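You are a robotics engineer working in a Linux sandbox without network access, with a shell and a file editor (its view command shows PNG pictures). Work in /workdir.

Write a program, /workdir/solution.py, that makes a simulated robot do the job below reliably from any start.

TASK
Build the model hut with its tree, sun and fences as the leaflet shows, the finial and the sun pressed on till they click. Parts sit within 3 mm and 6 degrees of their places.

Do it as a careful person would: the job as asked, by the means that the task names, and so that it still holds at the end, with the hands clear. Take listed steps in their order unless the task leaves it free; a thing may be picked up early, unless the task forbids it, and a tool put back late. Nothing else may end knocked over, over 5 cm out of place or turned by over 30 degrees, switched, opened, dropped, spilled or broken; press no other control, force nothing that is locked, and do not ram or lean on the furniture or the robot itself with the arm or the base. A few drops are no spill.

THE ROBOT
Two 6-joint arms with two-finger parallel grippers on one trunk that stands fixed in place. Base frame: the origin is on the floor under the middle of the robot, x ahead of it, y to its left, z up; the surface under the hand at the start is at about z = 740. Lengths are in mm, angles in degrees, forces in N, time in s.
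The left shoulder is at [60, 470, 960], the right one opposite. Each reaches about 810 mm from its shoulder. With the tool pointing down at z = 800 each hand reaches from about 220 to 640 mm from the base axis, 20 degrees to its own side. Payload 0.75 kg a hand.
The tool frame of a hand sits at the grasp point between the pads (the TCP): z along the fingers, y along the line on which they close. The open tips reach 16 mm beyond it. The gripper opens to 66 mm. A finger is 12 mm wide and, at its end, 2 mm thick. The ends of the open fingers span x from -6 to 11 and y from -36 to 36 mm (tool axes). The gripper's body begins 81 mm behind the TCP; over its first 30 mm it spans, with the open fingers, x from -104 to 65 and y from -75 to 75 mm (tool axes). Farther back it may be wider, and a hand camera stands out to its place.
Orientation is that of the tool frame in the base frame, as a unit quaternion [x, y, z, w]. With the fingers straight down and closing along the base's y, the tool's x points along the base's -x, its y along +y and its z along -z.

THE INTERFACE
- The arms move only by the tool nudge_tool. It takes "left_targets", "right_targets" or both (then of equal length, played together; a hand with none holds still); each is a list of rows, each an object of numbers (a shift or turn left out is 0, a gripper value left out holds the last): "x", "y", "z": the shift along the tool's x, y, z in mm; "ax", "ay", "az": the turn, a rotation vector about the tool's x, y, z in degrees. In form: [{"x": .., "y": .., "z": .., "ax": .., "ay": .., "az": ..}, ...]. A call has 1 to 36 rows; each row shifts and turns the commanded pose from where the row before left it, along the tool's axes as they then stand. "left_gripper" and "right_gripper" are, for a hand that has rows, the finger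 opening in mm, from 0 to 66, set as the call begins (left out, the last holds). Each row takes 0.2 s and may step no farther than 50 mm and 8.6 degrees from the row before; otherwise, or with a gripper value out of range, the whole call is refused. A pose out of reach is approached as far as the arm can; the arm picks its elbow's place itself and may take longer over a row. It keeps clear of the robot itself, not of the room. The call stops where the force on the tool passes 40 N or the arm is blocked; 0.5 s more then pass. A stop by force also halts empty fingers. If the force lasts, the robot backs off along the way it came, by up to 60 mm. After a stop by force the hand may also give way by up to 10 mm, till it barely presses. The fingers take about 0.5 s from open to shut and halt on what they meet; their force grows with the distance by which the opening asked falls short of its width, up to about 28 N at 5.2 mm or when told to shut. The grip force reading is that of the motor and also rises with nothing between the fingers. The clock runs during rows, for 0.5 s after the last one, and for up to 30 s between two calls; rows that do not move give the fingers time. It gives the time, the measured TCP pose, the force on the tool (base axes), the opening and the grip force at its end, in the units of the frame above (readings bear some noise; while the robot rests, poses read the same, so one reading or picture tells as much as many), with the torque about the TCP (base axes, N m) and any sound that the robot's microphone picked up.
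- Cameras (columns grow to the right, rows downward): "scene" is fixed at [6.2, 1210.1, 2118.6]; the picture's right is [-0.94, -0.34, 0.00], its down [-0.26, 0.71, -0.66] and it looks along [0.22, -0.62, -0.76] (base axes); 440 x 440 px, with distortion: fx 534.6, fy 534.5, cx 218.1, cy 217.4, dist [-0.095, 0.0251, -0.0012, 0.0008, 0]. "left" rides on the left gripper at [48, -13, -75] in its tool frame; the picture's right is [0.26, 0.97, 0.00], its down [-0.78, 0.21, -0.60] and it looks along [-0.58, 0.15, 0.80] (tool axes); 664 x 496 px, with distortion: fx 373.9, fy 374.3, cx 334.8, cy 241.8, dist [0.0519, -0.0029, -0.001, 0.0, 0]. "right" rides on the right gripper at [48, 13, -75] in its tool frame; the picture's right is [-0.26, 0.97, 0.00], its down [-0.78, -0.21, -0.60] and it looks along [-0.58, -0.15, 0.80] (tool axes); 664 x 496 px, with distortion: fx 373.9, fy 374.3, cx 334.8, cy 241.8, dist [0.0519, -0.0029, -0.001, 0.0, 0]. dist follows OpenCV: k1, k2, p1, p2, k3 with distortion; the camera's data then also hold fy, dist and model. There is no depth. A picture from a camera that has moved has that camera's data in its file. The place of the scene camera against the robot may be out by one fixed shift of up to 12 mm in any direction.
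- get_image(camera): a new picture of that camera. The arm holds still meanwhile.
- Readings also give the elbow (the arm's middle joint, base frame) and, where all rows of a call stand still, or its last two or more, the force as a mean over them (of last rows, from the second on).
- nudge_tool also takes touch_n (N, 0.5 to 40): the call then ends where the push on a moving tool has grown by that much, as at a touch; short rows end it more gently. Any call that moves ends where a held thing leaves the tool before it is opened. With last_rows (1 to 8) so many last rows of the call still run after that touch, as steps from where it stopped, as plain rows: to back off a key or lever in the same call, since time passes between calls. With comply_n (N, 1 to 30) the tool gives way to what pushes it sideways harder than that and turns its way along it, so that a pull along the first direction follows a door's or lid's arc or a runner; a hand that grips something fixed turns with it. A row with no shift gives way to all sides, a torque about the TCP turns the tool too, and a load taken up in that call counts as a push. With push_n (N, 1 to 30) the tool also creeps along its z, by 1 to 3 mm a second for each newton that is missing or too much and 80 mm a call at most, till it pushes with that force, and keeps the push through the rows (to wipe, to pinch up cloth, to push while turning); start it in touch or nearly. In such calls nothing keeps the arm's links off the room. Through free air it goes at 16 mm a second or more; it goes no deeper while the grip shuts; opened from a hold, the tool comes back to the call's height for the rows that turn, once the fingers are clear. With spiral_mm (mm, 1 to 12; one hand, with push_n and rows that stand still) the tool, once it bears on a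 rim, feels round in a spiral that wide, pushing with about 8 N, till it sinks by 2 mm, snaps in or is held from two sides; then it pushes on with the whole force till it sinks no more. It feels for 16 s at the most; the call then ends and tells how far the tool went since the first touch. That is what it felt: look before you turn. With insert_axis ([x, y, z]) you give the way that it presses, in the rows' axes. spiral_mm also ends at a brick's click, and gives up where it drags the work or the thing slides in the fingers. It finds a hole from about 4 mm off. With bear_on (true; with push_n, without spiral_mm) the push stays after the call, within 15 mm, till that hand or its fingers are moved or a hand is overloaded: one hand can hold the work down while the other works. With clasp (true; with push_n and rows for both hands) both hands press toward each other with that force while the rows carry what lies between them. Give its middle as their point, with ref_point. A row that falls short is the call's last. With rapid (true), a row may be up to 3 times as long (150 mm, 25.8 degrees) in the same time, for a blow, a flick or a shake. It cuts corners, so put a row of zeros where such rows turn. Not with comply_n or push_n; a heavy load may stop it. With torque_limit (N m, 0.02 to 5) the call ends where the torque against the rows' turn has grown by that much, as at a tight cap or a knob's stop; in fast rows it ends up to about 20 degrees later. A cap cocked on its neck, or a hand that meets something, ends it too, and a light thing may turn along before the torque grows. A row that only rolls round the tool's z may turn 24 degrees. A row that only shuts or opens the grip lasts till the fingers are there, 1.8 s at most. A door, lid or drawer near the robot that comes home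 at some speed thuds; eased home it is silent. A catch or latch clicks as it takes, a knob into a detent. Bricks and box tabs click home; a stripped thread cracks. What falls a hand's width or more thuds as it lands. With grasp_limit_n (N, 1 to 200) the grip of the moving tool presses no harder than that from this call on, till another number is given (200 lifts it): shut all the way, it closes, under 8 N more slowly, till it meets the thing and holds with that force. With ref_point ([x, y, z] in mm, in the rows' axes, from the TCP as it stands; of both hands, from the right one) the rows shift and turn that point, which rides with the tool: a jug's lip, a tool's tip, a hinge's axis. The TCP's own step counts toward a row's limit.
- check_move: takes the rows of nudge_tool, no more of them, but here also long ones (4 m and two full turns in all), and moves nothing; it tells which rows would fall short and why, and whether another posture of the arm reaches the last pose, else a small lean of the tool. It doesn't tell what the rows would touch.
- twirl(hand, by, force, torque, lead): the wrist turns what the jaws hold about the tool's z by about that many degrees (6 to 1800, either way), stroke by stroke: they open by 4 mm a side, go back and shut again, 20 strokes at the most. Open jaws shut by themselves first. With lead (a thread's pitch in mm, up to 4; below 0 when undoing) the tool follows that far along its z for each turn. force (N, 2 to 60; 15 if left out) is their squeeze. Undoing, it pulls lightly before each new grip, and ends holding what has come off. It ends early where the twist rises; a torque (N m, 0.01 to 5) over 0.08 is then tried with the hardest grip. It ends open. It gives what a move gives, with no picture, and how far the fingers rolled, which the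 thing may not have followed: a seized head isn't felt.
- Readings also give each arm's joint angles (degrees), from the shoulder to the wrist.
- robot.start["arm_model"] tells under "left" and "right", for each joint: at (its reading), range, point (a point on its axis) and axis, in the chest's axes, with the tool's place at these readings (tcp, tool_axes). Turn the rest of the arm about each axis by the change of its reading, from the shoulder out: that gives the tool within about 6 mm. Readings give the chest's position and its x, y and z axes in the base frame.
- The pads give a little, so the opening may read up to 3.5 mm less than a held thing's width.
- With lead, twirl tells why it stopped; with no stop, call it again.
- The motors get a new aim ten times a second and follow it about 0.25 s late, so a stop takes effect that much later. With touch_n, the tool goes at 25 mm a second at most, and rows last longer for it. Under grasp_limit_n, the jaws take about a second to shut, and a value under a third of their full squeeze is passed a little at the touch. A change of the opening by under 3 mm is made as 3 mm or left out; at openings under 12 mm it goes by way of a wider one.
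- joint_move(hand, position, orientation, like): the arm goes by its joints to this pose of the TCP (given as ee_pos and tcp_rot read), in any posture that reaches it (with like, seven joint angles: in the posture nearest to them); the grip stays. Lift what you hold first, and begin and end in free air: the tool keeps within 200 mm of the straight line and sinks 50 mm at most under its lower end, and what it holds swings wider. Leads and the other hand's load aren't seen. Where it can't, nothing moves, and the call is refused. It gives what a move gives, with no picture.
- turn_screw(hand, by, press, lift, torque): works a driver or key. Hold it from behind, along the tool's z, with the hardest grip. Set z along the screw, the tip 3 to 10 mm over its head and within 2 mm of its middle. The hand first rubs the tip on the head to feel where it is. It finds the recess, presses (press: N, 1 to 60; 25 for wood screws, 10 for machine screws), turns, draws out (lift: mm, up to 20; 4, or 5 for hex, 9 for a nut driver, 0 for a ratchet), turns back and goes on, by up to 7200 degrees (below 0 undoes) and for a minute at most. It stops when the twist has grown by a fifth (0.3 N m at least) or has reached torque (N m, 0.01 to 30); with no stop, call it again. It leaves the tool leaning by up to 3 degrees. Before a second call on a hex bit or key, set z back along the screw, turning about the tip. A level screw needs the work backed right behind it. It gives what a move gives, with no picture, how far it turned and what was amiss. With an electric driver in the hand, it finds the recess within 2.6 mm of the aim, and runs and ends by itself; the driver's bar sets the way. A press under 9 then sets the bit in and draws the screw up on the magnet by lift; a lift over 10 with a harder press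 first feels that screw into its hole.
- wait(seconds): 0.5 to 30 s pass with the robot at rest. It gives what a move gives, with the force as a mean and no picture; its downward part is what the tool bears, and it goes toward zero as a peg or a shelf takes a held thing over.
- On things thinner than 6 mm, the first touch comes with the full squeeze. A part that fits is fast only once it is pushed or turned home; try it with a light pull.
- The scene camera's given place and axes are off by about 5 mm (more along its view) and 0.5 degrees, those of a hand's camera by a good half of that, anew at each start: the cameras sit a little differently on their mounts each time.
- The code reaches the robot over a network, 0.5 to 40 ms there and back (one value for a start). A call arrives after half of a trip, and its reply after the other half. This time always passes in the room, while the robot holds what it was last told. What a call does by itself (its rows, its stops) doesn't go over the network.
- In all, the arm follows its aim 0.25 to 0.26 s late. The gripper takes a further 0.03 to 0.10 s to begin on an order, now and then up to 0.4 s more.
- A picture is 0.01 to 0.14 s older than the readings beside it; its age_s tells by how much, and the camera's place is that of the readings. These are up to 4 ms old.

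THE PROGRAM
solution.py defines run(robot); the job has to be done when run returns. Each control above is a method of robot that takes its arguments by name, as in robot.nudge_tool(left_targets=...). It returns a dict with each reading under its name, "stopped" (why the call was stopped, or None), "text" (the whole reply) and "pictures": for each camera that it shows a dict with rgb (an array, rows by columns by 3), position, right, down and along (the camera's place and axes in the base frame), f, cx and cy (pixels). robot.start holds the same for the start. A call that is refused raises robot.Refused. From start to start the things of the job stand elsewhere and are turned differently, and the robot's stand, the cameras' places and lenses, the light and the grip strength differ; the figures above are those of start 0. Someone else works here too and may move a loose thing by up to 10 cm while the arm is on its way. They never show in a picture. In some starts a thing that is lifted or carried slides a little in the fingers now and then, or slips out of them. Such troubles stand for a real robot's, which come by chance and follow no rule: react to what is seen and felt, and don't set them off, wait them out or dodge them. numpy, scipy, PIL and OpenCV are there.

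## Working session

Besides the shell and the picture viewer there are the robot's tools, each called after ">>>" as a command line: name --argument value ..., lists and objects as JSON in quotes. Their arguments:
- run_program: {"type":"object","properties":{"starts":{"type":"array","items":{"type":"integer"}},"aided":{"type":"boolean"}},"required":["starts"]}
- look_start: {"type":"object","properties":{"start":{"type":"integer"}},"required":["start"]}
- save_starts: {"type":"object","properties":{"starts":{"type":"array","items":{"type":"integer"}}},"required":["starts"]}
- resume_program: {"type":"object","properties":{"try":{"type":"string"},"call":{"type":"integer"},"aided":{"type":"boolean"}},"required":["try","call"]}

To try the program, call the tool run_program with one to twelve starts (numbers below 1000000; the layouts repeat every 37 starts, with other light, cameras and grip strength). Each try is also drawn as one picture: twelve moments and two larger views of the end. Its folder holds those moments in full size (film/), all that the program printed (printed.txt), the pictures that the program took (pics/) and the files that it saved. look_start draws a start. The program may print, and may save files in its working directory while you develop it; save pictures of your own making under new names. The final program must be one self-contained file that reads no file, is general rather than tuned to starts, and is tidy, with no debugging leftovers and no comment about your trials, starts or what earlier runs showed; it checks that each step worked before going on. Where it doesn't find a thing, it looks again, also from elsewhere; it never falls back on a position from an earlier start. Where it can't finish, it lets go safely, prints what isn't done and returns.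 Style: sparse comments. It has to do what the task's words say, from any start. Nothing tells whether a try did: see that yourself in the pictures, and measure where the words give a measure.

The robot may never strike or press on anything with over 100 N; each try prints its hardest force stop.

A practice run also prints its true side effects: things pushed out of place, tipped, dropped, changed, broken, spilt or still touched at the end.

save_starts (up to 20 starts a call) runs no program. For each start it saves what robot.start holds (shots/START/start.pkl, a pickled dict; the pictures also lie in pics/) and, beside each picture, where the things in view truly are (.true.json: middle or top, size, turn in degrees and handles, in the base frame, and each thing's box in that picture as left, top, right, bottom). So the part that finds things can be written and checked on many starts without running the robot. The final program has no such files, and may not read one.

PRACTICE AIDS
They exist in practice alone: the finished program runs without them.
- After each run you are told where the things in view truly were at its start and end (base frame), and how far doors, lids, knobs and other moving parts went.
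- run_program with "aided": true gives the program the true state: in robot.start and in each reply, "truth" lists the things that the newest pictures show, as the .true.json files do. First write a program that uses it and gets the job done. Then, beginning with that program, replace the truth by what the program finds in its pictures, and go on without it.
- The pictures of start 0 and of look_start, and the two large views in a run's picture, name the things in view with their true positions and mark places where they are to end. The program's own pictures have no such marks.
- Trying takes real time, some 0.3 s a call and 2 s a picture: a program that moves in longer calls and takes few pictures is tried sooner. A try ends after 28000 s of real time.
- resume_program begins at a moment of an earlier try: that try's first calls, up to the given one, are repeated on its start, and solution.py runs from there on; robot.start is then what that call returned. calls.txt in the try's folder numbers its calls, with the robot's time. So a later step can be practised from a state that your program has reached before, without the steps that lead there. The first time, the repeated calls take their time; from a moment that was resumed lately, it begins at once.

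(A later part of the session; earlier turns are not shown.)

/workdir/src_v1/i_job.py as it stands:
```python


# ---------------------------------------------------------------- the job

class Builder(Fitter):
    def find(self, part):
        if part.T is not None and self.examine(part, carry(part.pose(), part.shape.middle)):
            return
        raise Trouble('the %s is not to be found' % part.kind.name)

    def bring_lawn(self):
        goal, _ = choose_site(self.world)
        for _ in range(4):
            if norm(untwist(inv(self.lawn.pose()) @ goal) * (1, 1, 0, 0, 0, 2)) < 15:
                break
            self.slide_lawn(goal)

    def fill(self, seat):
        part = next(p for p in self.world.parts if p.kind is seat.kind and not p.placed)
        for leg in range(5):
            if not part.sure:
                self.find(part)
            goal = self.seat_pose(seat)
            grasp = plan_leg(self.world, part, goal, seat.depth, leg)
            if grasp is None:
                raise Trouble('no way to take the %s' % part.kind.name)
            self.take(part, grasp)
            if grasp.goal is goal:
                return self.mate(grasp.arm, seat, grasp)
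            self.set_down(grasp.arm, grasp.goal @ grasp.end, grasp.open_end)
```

```bash
cd /workdir; cat src/f_look.py src/g_hand.py
```

```text
# ---------------------------------------------------------------- looking

NUDGED = FLAT * (0.4, 0.4, 0, 0, 0, 0.15)
# Where each camera aims across the table, from how far, and with what tilt and roll.
OVERVIEW = {'left': [(70, 430, -5, 0), (70, 380, 0, -45), (240, 380, -20, 30), (400, 400, -25, 0), (400, 380, -15, 60), (560, 380, -20, -40)],
            'right': [(70, 400, 10, 0), (70, 340, 25, 45), (-100, 380, -10, -30), (-270, 400, -25, 0), (-270, 380, -15, -60), (-430, 380, -20, 40)]}


class Surveyor:
    """Moves the cameras about and keeps the world up to date."""

    def __init__(self, robot):
        self.robot, self.world = robot, World(robot)
        self.arms, self.lawn = self.world.arms, self.world.lawn
        self.rounds, self.random = 0, np.random.default_rng(1)

    def picture(self, arm):
        picture = Picture(arm, self.robot.get_image(camera=arm.side)['pictures'][arm.side])
        arm.q = picture.q
        return picture

    def travel(self, arm, q, gap=None):
        if not self.reaches(arm, q, gap):
            self.park(arm.other)
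            if not self.reaches(arm, q, gap):
                raise Trouble('no free way for the %s arm' % arm.side)

    def reaches(self, arm, q, gap=66):
        """Takes an arm to q if there is a way."""
        stations = q is not None and route(self.world, arm, q, max(gap or 0, arm.gap))
        if stations:
            self.checked(arm, arm.sweep(stations, gap=gap, rest=1))
            arm.catch_up()
        return bool(stations)

    def checked(self, arm, done):
        part = arm.held
        if part and arm.gap < 0.75 * arm.held_width - 1:
            arm.held = part.parent = part.T = None
            part.sure = False
            raise Trouble('the %s slipped out of the fingers' % part.kind.name)
        if not done:
            raise Trouble('the arm was stopped')

    def park(self, arm):
        """Takes an arm to its own side; the other one goes first where it is in the way."""
        for mover in (arm, arm.other, arm):
            q = mover.joints(frame((300, 470 * mover.sign, 1060), DOWN))
            if (norm(q - mover.q) < 8 or self.reaches(mover, q, None)) and mover is arm:
                return
        raise Trouble('the %s arm cannot get out of the way' % arm.side)

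    def overview(self, arm):
        """Pictures of an arm's half of the table, from other places each round."""
        self.park(arm.other)
        pictures = []
        for view in OVERVIEW[arm.side]:
            for scatter in (self.rounds > 1, 0.5, 0):
                x, y, distance, tilt, roll = (470, *view) + scatter * self.random.normal(0, (30, 25, 15, 5, 20))
                target = np.array([x, y, TABLE + 20])
                R = rz(heading(target - arm.shoulder)) @ ry(-tilt) @ DOWN @ rz(roll)
                gaze = unit(np.array([-0.5, 0.135 * arm.sign, 0.86]))
                if self.reaches(arm, arm.joints(frame(target - R @ (distance * gaze + arm.mount[:3, 3]), R))):
                    pictures.append(self.picture(arm))
                    break
        if len(pictures) < 2:
            raise Trouble('the %s hand cannot look round' % arm.side)
        greys = np.vstack([p.table_colour() for p in pictures])
        arm.balance = np.median(greys / greys[:, 1:2], 0).astype(np.float32)
        for picture in pictures[:3]:
            self.world.see_fingers(picture)
        return pictures

    def locate(self, board, pictures):
        world = self.world
        if board.T is not None:
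            world.loosen(board, 2 * NUDGED)
        if max(world.update(p, [board]).get(board, 0) for p in pictures) < board.kind.seen:
            world.find_board(board, pictures)
            for picture in pictures:
                world.update(picture, [board])
        if board.T is None:
            raise Trouble('the %s is not in sight' % board.kind.name)

    def confirm(self, part, pictures):
        """Tells whether the pictures agree with a part being where it is taken to be."""
        world, support = self.world, []
        for picture in pictures:
            saved = world.save()
            world.loosen(part, SETTLED)
            support += world.align(picture, [part]).values()
            world.restore(saved)
        return not support or np.sort(support)[-2:].mean() > part.kind.seen

    def survey(self):
        """Looks over the whole table, and closely at each part that is not where it is taken to be."""
        world, pictures = self.world, []
        self.rounds += 1
        self.park(self.arms[1])
        for arm in self.arms:
            taken = self.overview(arm)
            self.locate(self.lawn, taken[:3])
            self.locate(world.trays[arm.side], taken[1:])
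            pictures += taken
        if world.leaflet is None:
            world.find_leaflet(pictures)
            for part, (_, side, at, yaw) in zip(world.parts, PACKING):
                world.put(part, world.trays[side].pose() @ frame(at, rz(yaw)), POCKET if at[2] else LOOSE, world.trays[side])
                part.sure = True
        bearing = [carrier for seat in world.filled for carrier in world.carriers(seat)]
        missing = [part for part in world.parts if part not in bearing and not (part.sure and self.confirm(part, pictures))]
        for part in missing:
            part.sure = False
        for part in sorted(missing, key=lambda p: -p.shape.radius):
            self.search(part, pictures)

    def search(self, part, pictures):
        world = self.world
        leads = likely_places(world, pictures, part)
        if part.T is not None and all(norm(part.middle() - place) > 25 for place in leads[:2]):
            leads.insert(0 if part in world.filled.values() else 1, part.middle())
        if any(self.examine(part, place) for place in leads):
            world.filled = {seat: other for seat, other in world.filled.items() if other is not part}
        elif part in world.filled.values():
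            part.sure = True

    def views(self, arm, place, distance, count, ignore=()):
        """Pictures of a place from several sides."""
        pictures, ways, liked = [], [], self.random.normal(0, 0.3, 3) * (self.rounds > 1)

        def wish(way):
            return abs(way[2] - 0.8) + way @ liked + sum(4 * max(0, 1 - angle(way, w) / 65) for w in ways)

        for _ in range(count):
            q = viewpoint(self.world, arm, place, distance, wish, ignore)
            if q is None:
                break
            ways.append(unit(carry(arm.pose(q), arm.mount[:3, 3]) - place))
            if self.reaches(arm, q):
                pictures.append(self.picture(arm))
                self.world.update(pictures[-1], self.world.boards)
        return pictures

    def nearest_arm(self, place):
        arm = min(self.arms, key=lambda a: norm(a.shoulder - place))
        self.park(arm.other)
        return arm

    def examine(self, part, place):
        pictures = self.views(self.nearest_arm(place), place, 170 + part.shape.radius, 3, [part])
        part.sure = len(pictures) > 1 and identify(self.world, pictures, part, place)
        return part.sure

    def refit(self, pictures, part, sigma, axes=None, others=()):
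        """Fits a part that may have shifted a little, or else a good deal; gives its mean support."""
        world, saved, best = self.world, self.world.save(), (-1, None)
        for widening in (1, 4, 10):
            world.loosen(part, widening * sigma, axes)
            for board in world.boards:
                world.loosen(board, min(widening, 2.5) * NUDGED)
            for other in others:
                world.loosen(other, 0.4 * min(widening, 5) * SETTLED)
            support = [world.update(p, [*world.boards, part, *others]).get(part) for p in pictures]
            support = [s for s in support if s is not None] or [0]
            if np.mean(support) > best[0] + 0.008 * widening:
                best = np.mean(support), world.save()
            world.restore(saved)
            if min(support) > 0.75 or widening > 1 and best[0] > 0.75:
                break
        world.restore(best[1])
        return best[0]


# ---------------------------------------------------------------- handling

IN_HAND = np.array([1.2, 0.5, 1.2, 1.2, 3.0, 1.2])
SLIDE = np.array([0.5, 0.1, 0.5, 0.3, 1.2, 0.3])
DRAG_LEAD = np.array([5, 3, 4, 4, 7, 22])


class Handler(Surveyor):
    """Takes parts and sets them down."""

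    def settle(self, arm, T, within=0.6, tries=3):
        for _ in range(tries):
            self.checked(arm, arm.line(T, rest=1))
            if norm((arm.pose()[:3, 3] - T[:3, 3]) * (1, 1, 0.5)) < within:
                break

    def see_held(self, arm, pictures=(), others=()):
        return self.refit([*pictures, self.picture(arm)], arm.held, SLIDE, arm.pose() @ frame(PAD), others)

    def close_on(self, part, grasp):
        arm, world = grasp.arm, self.world
        self.park(arm.other)
        world.respin(part, grasp.start)
        T = part.pose() @ grasp.tool
        rise = clear_height(part.shape, part.pose(), T)
        self.travel(arm, arm.joints(frame(backwards(T) * rise) @ T), grasp.open_start)
        if self.refit([self.picture(arm)], part, 0.3 * SETTLED) < part.kind.seen:
            part.sure = False
            raise Trouble('the %s is not where it was' % part.kind.name)
        T = part.pose() @ grasp.tool
        self.settle(arm, frame(backwards(T) * (rise - 8)) @ T, min(1.5, (grasp.open_start - grasp.width) / 7))
        self.checked(arm, arm.line(frame(backwards(T) * 3) @ T, step=7))
        self.settle(arm, T, 1.0, 2)
        hold = inv(arm.pose()) @ part.pose()
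        arm.grip(0, 5)
        if not -4 < arm.gap - grasp.width < 2.5:
            part.sure = False
            self.let_go(arm, grasp.open_start, rise)
            raise Trouble('the grip missed the %s' % part.kind.name)
        site = carry(grasp.tool, PAD)
        if part.kind.turns:
            hold = hold @ frame(site) @ turn(swing(hold[1, :3], grasp.tool[:3, 1]).T) @ frame(-site)
        hold[1, 3] -= carry(hold, site)[1]
        return hold

    def take(self, part, grasp):
        arm, hold = grasp.arm, self.close_on(part, grasp)
        arm.taken_from, T = part.pose(), arm.pose()
        self.world.put(part, T @ hold, IN_HAND, arm, T @ frame(PAD))
        arm.held, arm.held_width = part, arm.gap
        self.checked(arm, arm.trace([raised(T, h) for h in (2, 5, 9, 13, 19, 27, 35, 42)], rest=1))
        self.see_held(arm)

    def let_go(self, arm, opening, rise):
        arm.grip(opening, 4)
        arm.held, T = None, arm.pose()
        way = [frame(backwards(T) * h) @ T for h in np.r_[1, 3, np.linspace(7, rise, int(rise / 7))]]
        arm.trace([P for P in way if arm.joints(P) is not None] or [T], rest=1)

    def set_down(self, arm, goal, opening):
        """Leaves the held part on a level place or in a cradle."""
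        part, world = arm.held, self.world
        self.travel(arm, arm.joints(raised(goal, 25) @ inv(part.T)))
        self.see_held(arm)
        self.settle(arm, raised(goal, 4) @ inv(part.T))
        self.checked(arm, arm.line(raised(goal, -1.5) @ inv(part.T), step=1.5, rest=1, lead=0))
        rise = clear_height(part.shape, goal, arm.pose())
        place = frame(np.r_[part.pose()[:2, 3], goal[2, 3]], goal[:3, :3])
        world.put(part, place, (1, 1, 0.4, 0.3, 0.3, 2) if goal[2, 2] > 0.99 else (1, 1, 1, 6, 6, 0))
        self.let_go(arm, opening, rise)
        part.sure = self.refit([self.picture(arm)], part, 0.3 * SETTLED) >= part.kind.seen

    def withdraw(self, arm):
        """Goes straight up till the hand and its load are in free air."""
        obstacles = Obstacles(self.world, arm, [arm.held], alone=True)
        for _ in range(7):
            T = frame(20 * (UP if arm.held else backwards(arm.pose()))) @ arm.pose()
            if obstacles.gap(arm.laden_balls()) > 12 or arm.joints(T) is None:
                break
            arm.line(T, step=6, rest=1)
            self.checked(arm, True)

    def put_away(self, arm):
        """Leaves the held part on a free spot, or else where it came from."""
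        part, world = arm.held, self.world
        self.see_held(arm)
        obstacles, options = Obstacles(world, arm, [part], alone=True), [(50, arm.taken_from, min(66, arm.held_width + 8))]
        for rest, spin in itertools.product(resting_poses(world, part, [arm]), part.kind.spins):
            T = rest @ spin @ inv(part.T)
            cost = max(strain(arm, T), strain(arm, raised(T, 30)))
            if cost < min(option[0] for option in options) and T[2, 2] < -0.3:
                tight, opening = hand_room(obstacles, arm, T, arm.held_width, 40)
                options.append((cost + tight, rest @ spin, opening))
        self.set_down(arm, *min(options, key=lambda o: o[0])[1:])

    def slide_lawn(self, goal):
        """Pinches the lawn between two sockets and slides it toward the goal."""
        world, lawn = self.world, self.lawn
        grip = lawn_grip(world, goal)
        if grip is None:
            return
        arm, tool, goal = grip
        self.park(arm.other)
        self.travel(arm, arm.joints(raised(lawn.pose(), 35) @ tool), 66)
        if self.refit([self.picture(arm)], lawn, NUDGED) < LAWN.seen:
            raise Trouble('the lawn is not where it was')

        first = np.sign((arm.shoulder - arm.pose()[:3, 3]) @ arm.pose()[:3, 1])
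        tip = frame((2.7, 33 * first, FINGER_TIP))

        def tipped(tilt, aside, height):
            return raised(lawn.pose(), height) @ tool @ tip @ frame((0, first * aside, 0), rx(first * tilt)) @ inv(tip)

        # One finger goes in first and is drawn against its socket's wall, which brings the other over its own.
        for _ in range(3):
            self.settle(arm, tipped(8, 5, 15), 1.5)
            world.update(self.picture(arm), world.boards)
            for stage in ((8, 5, 1), (8, -3.5, 1), (0, -3.5, -3)):
                self.checked(arm, arm.line(tipped(*stage), step=2, rest=1, lead=0))
            if (arm.pose() @ inv(tool))[2, 3] < lawn.pose()[2, 3] + 2.5:
                break
            arm.line(raised(arm.pose(), 15), step=4)
        else:
            raise Trouble('the fingers missed the sockets')
        arm.grip(0, 3)
        lead = np.zeros(6)

        def dragged():
            T = arm.pose() @ inv(tool)
            return frame((*T[:2, 3], goal[2, 3]), rz(heading(T[:3, 0])))

        for _ in range(8 + len(slide_poses(lawn.pose(), goal))):
            poses = slide_poses(dragged(), goal)[1:4]
            if slide_length(dragged(), goal) < 6 or not arm.trace([P @ tool for P in poses], lead=lead):
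                break
            lead = np.clip(lead + 0.6 * (arm.joints(poses[-1] @ tool) - arm.q), -DRAG_LEAD, DRAG_LEAD)
        arm.follow([arm.q] * 2, lead=lead / 2)
        arm.follow([arm.q] * 2, lead=0)
        world.put(lawn, dragged(), FLAT * 3)
        self.let_go(arm, 66, 45)
        if world.update(self.picture(arm), world.boards).get(lawn, 0) < LAWN.seen:
            raise Trouble('the lawn did not follow the hand')
        self.views(arm, lawn.pose()[:3, 3], 330, 2)
```

```bash
cd /workdir; cat src/h_mate.py src/i_job.py
```

```text
# ---------------------------------------------------------------- putting parts in

# The way in: share of the tilt, the leading corner's distance from the seat's wall, and its height over the mouth.
HOVER, READY = (1, 1.8, 22), (1, 1.8, 2)
ENTRY = np.array([READY, (1, 1.8, -4), (1, -1.8, -4.5), (1, -1.8, -5), (0, -1.3, -7)])
ENTRY_ROWS = (5, 5, 1, 9)


class Entry:
    """The poses of a part on its way into a seat, tipped so that one corner goes first and finds the seat's wall."""

    def __init__(self, seat, spin, bearing, scale=1.0, aside=(0, 0)):
        self.seat, self.spin, self.aside = seat, spin, np.r_[aside, 0]
        way = rz(bearing)[:2, 0]
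        self.way = np.sign(way) if seat.kind.turns else way
        self.tilt = scale * seat.tilt

    def pose(self, goal, share, inward, height):
        corner = np.r_[self.way * self.seat.half, self.seat.kind.shape.points[:, 2].min()]
        shift = np.r_[self.way * (self.tilt > 0) * (inward if self.seat.over_peg else -inward), self.seat.depth + height]
        x, y = share * self.way * self.tilt
        return goal @ frame(corner + shift + self.aside, rot((-y, x, 0))) @ frame(-corner) @ self.spin


def astride(part, R):
    """The tool pose that sets the two fingertips astride a part's top."""
    top = carry(part.pose(), (0, 0, part.shape.points[:, 2].max() - 1.8))
    return frame(top - R @ (3.5 - np.clip(16 * R[2, 0], -4.5, 4.5), 0, FINGER_TIP), R)


class Fitter(Handler):
    """Puts held parts into their seats."""

    def entries(self, arm, seat, spin):
        """The ways in that the hand has room for, the easiest first."""
        part, goal, options = arm.held, self.world.seat_pose(seat), []
        obstacles = Obstacles(self.world, arm, [part], alone=True)
        for scale in (1, 0.5, 0):
            for bearing in range(45, 405, 90 if seat.kind.turns else 45) if scale and seat.tilt.any() else (45,):
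                entry = Entry(seat, spin, bearing, scale)
                tools = [entry.pose(goal, *stage) @ inv(part.T) for stage in (HOVER, ENTRY[3], (0, 0, -seat.depth))]
                if all(arm.joints(T) is not None for T in tools):
                    room = min(obstacles.gap(moved(T, hand_balls(arm.gap)), 8) for T in tools)
                    if room > 0.5:
                        options.append((min(30, max(strain(arm, T) for T in tools[:2])) + 3 / room + 4 * (1 - scale), entry))
        if not options:
            raise Trouble('no room for the hand')
        options.sort(key=lambda o: o[0])
        return [entry for cost, entry in options if cost < options[0][0] + 1.8]

    def post_observer(self, arm, part, seat, tools):
        """Brings the other hand's camera to where it sees the part and its seat from the side."""
        goal = self.world.seat_pose(seat)
        target = carry(goal, (0, 0, seat.depth + 10))
        own = unit(carry(arm.pose(), arm.mount[:3, 3]) - target)
        facing = goal[:3, 1] * (part.kind.turns == 2)

        def wish(way):
            square = abs(way @ facing)
            return 3 * (way @ own) ** 2 + 4 * (way[2] - 0.45) ** 2 + 6 * max(0, square - 0.8, facing.any() * 0.4 - square)

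        reserved = [arm.balls(arm.joints(T))[::3] + (0, 0, 0, 15) for T in tools if arm.joints(T) is not None]
        for distance in (170, 220, 280):
            q = viewpoint(self.world, arm.other, target, distance + 0.4 * part.shape.radius, wish, [part, *self.world.carriers(seat)], reserved)
            if self.reaches(arm.other, q):
                break

    def height(self, part, seat):
        return carry(inv(self.world.seat_pose(seat)), part.pose()[:3, 3])[2]

    def enter(self, arm, seat, entry):
        """One try at the seat; tells whether the part went down."""
        part, goal = arm.held, self.world.seat_pose(seat)

        def tool(*stage):
            return entry.pose(goal, *stage) @ inv(part.T)

        self.settle(arm, tool(1, 1.8, 5), 0.6, 2)
        self.settle(arm, tool(*READY), 0.5 if entry.tilt.all() else 0.25, 5)
        stages = np.vstack([np.linspace(a, b, n + 1)[1:] for (a, b), n in zip(itertools.pairwise(ENTRY), ENTRY_ROWS)])
        self.checked(arm, arm.trace([tool(*stage) for stage in (stages if entry.tilt.any() else stages[:ENTRY_ROWS[0]])], lead=0, rest=1))
        entry.aside, firmer = np.zeros(3), 0
        for _ in range(12):
            height = self.height(part, seat)
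            if height < 1.2:
                return True
            aim = max(height - (5 if height > seat.depth - 6 else 14), -2)
            self.checked(arm, arm.trace([tool(0, 0, h - seat.depth) for h in np.linspace(height, aim - firmer, 6)[1:]], lead=0, rest=1))
            if self.height(part, seat) > (height + aim) / 2 + 0.5:
                if firmer or self.height(part, seat) > max(0.75 * seat.depth, seat.depth - 8):
                    break
                firmer = 5
        return self.height(part, seat) < (6 if seat.clicks else 3)

    def mate(self, arm, seat, grasp):
        part, world = arm.held, self.world
        for attempt in range(10):
            entries = self.entries(arm, seat, grasp.end)
            entry, goal = entries[attempt % len(entries)], world.seat_pose(seat)
            tools = [entry.pose(goal, *stage) @ inv(part.T) for stage in (HOVER, READY, (0, 0, -seat.depth))]
            if attempt:
                self.checked(arm, arm.line(raised(arm.pose(), seat.depth + 12 - self.height(part, seat)), step=6))
                self.settle(arm, tools[0], 2, 1)
            else:
                self.travel(arm, arm.joints(tools[0]))
                self.post_observer(arm, part, seat, tools + [other.pose(goal, *HOVER) @ inv(part.T) for other in entries[1:]])
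            if self.see_held(arm, [self.picture(arm.other)], world.neighbours(seat)) < 0.4:
                raise Trouble('the %s does not sit in the fingers as it should' % part.kind.name)
            entry.aside = np.r_[(attempt >= 2) * 0.35 * math.sqrt(attempt) * rz(137.5 * attempt + 175)[:2, 0], 0]
            if self.enter(arm, seat, entry):
                break
        else:
            raise Trouble('the %s does not go in' % part.kind.name)
        place = world.seat_pose(seat) @ grasp.end
        world.put(part, raised(place, seat.clicks), SETTLED, self.lawn)
        self.let_go(arm, grasp.open_end, clear_height(part.shape, place, arm.pose()))
        part.sure = self.gauge(arm, part, seat) >= part.kind.seen
        if not self.adopt(seat):
            raise Trouble('the %s does not sit right' % part.kind.name)

    def gauge(self, arm, part, seat):
        pictures = [self.picture(arm.other), self.picture(arm)]
        return self.refit(pictures, part, 0.5 * SETTLED + seat.clicks * np.array([0.6, 0.6, 1, 0, 0, 0]), None, self.world.neighbours(seat))

    def adopt(self, seat):
        """Counts a seat as filled if a part is known to sit in it."""
        world = self.world
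        for part in world.loose():
            if part.kind is seat.kind and part.sure and seat not in world.filled and part.misfit(world.seat_pose(seat)) < 1 + seat.clicks:
                world.filled[seat] = part
                if part.parent is not self.lawn:
                    world.put(part, part.pose(), SETTLED, self.lawn)
        return seat in world.filled

    def press_pose(self, part, opening):
        """The arm and the tool pose for pressing a part, as near to upright as may be."""
        options = []
        for arm in self.arms:
            obstacles = Obstacles(self.world, arm, [part], alone=True)
            for yaw, lean in itertools.product(range(-90, 91, 30), range(-60, 61, 5)):
                T = astride(part, rz(heading(part.middle() - arm.shoulder) + yaw) @ ry(lean) @ DOWN)
                cost = strain(arm, raised(T, 22)) + (lean / 12) ** 2 + abs(yaw) / 90
                if cost < np.inf and obstacles.gap(moved(raised(T, -5), hand_balls(opening))) > 2:
                    options.append((cost, arm, T))
        if not options:
            raise Trouble('no way to press the %s' % part.kind.name)
        return min(options, key=lambda o: o[0])[1:]

    def press(self, arm, T, firmness):
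        """Pushes straight down from T, harder and harder, and steers against any drift to the side."""
        self.settle(arm, raised(T, 7))
        self.checked(arm, arm.line(T, step=2, lead=0))
        sideways = np.zeros(3)
        for force in range(6, 70, 4):
            lead = arm.lead_for(sideways - force * UP)
            done = arm.trace([T] * 2, lead=lead, rest=2)
            miss = (T - arm.pose())[:3, 3]
            sideways += miss * (1, 1, 0)
            if not done or arm.reply[arm.side + '_force'][2] > firmness or norm(miss) > 8:
                break
        arm.follow([arm.q], lead=lead / 2)
        for _ in range(2):
            if arm.line(raised(T, 22), step=5, rest=1):
                break

    def lock(self, seat):
        """Presses a part till it is seen to have snapped down."""
        part = self.world.filled[seat]
        opening = 0.6 * part.kind.holds[0][2] - 8.5
        for firmness in (24, 28, 32):
            arm, T = self.press_pose(part, opening)
            self.travel(arm, arm.joints(raised(T, 22)), opening)
            self.post_observer(arm, part, seat, [T])
            self.gauge(arm, part, seat)
            before = self.height(part, seat)
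            self.press(arm, astride(part, T[:3, :3]), firmness)
            if self.gauge(arm, part, seat) < part.kind.seen:
                raise Trouble('the %s is gone from its seat' % part.kind.name)
            if self.height(part, seat) < max(0.3, min(before - 0.6, 1)):
                return True
        return False


# ---------------------------------------------------------------- the job

class Builder(Fitter):
    def __init__(self, robot):
        super().__init__(robot)
        self.lawn_moves, self.locked = 0, {}

    def bring_lawn(self):
        goal = choose_site(self.world)
        while self.lawn_moves < 5 and slide_length(self.lawn.pose(), goal) > 15:
            self.lawn_moves += 1
            self.slide_lawn(goal)
        self.lawn_moves = 5

    def fill(self, seat):
        world = self.world
        self.locked.pop(seat, None)
        part = min((p for p in world.loose() if p.kind is seat.kind), key=lambda p: (not p.sure, p.parent is not None))
        for leg in range(5):
            if part.T is None or (part.kind is SUN or not part.sure) and not self.examine(part, part.middle()):
                raise Trouble('the %s is not to be seen' % part.kind.name)
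            goal = world.seat_pose(seat)
            grasp = plan_leg(world, part, goal, seat.depth, leg)
            if grasp is None:
                part.sure = False
                raise Trouble('no way to take the %s' % part.kind.name)
            self.take(part, grasp)
            if grasp.goal is goal:
                return self.mate(grasp.arm, seat, grasp)
            self.set_down(grasp.arm, grasp.goal @ grasp.end, grasp.open_end)
        raise Trouble('the %s cannot be brought to its seat' % part.kind.name)

    def inspect(self):
        """Measures the finished model from several sides."""
        world = self.world
        for at, z in ((HUT, 70), (POLE_AT, 90), (TREE_AT, 60), ((HUT[0], -80), 25)):
            place = carry(self.lawn.pose(), (*at, z))
            for picture in self.views(self.nearest_arm(place), place, 260, 2):
                for part in world.parts:
                    world.loosen(part, 0.5 * SETTLED)
                world.update(picture, [self.lawn, *world.parts])

    def clear_hands(self):
        for arm in self.arms:
            self.withdraw(arm)
        for arm in self.arms:
            if arm.held:
                self.park(arm.other)
                self.put_away(arm)

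    def build(self):
        self.clear_hands()
        self.survey()
        if not self.world.filled and self.lawn_moves < 5:
            self.bring_lawn()
        for seat in SEATS:
            if not self.adopt(seat):
                self.fill(seat)
            if seat.clicks and seat not in self.locked:
                self.locked[seat] = self.lock(seat)
        self.inspect()

    def finish(self):
        for arm in self.arms:
            try:
                self.withdraw(arm)
                if arm.held:
                    arm.send([raised(arm.command, -300)], touch_n=12)
                    self.let_go(arm, min(66, arm.gap + 12), 50)
                self.park(arm)
            except Trouble as trouble:
                print('The %s hand stays where it is: %s.' % (arm.side, trouble))

    def report(self):
        world, faults = self.world, []
        for seat in SEATS:
            if seat not in world.filled:
                faults.append('a %s is not in place' % seat.kind.name)
            elif world.filled[seat].misfit(self.lawn.pose() @ seat.T) > 1:
                faults.append('a %s sits askew' % seat.kind.name)
            elif seat.clicks and not self.locked.get(seat):
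                faults.append('the %s was not seen to click' % seat.kind.name)
        print('Not done: %s.' % '; '.join(faults) if faults else 'The model is built.')


def run(robot):
    builder, setbacks = Builder(robot), []
    while len(setbacks) < 20 and setbacks.count(len(builder.world.filled)) < 6:
        try:
            builder.build()
            break
        except Exception as trouble:
            print('Looking again: %s.' % trouble)
            setbacks.append(len(builder.world.filled))
    builder.finish()
    builder.report()
```

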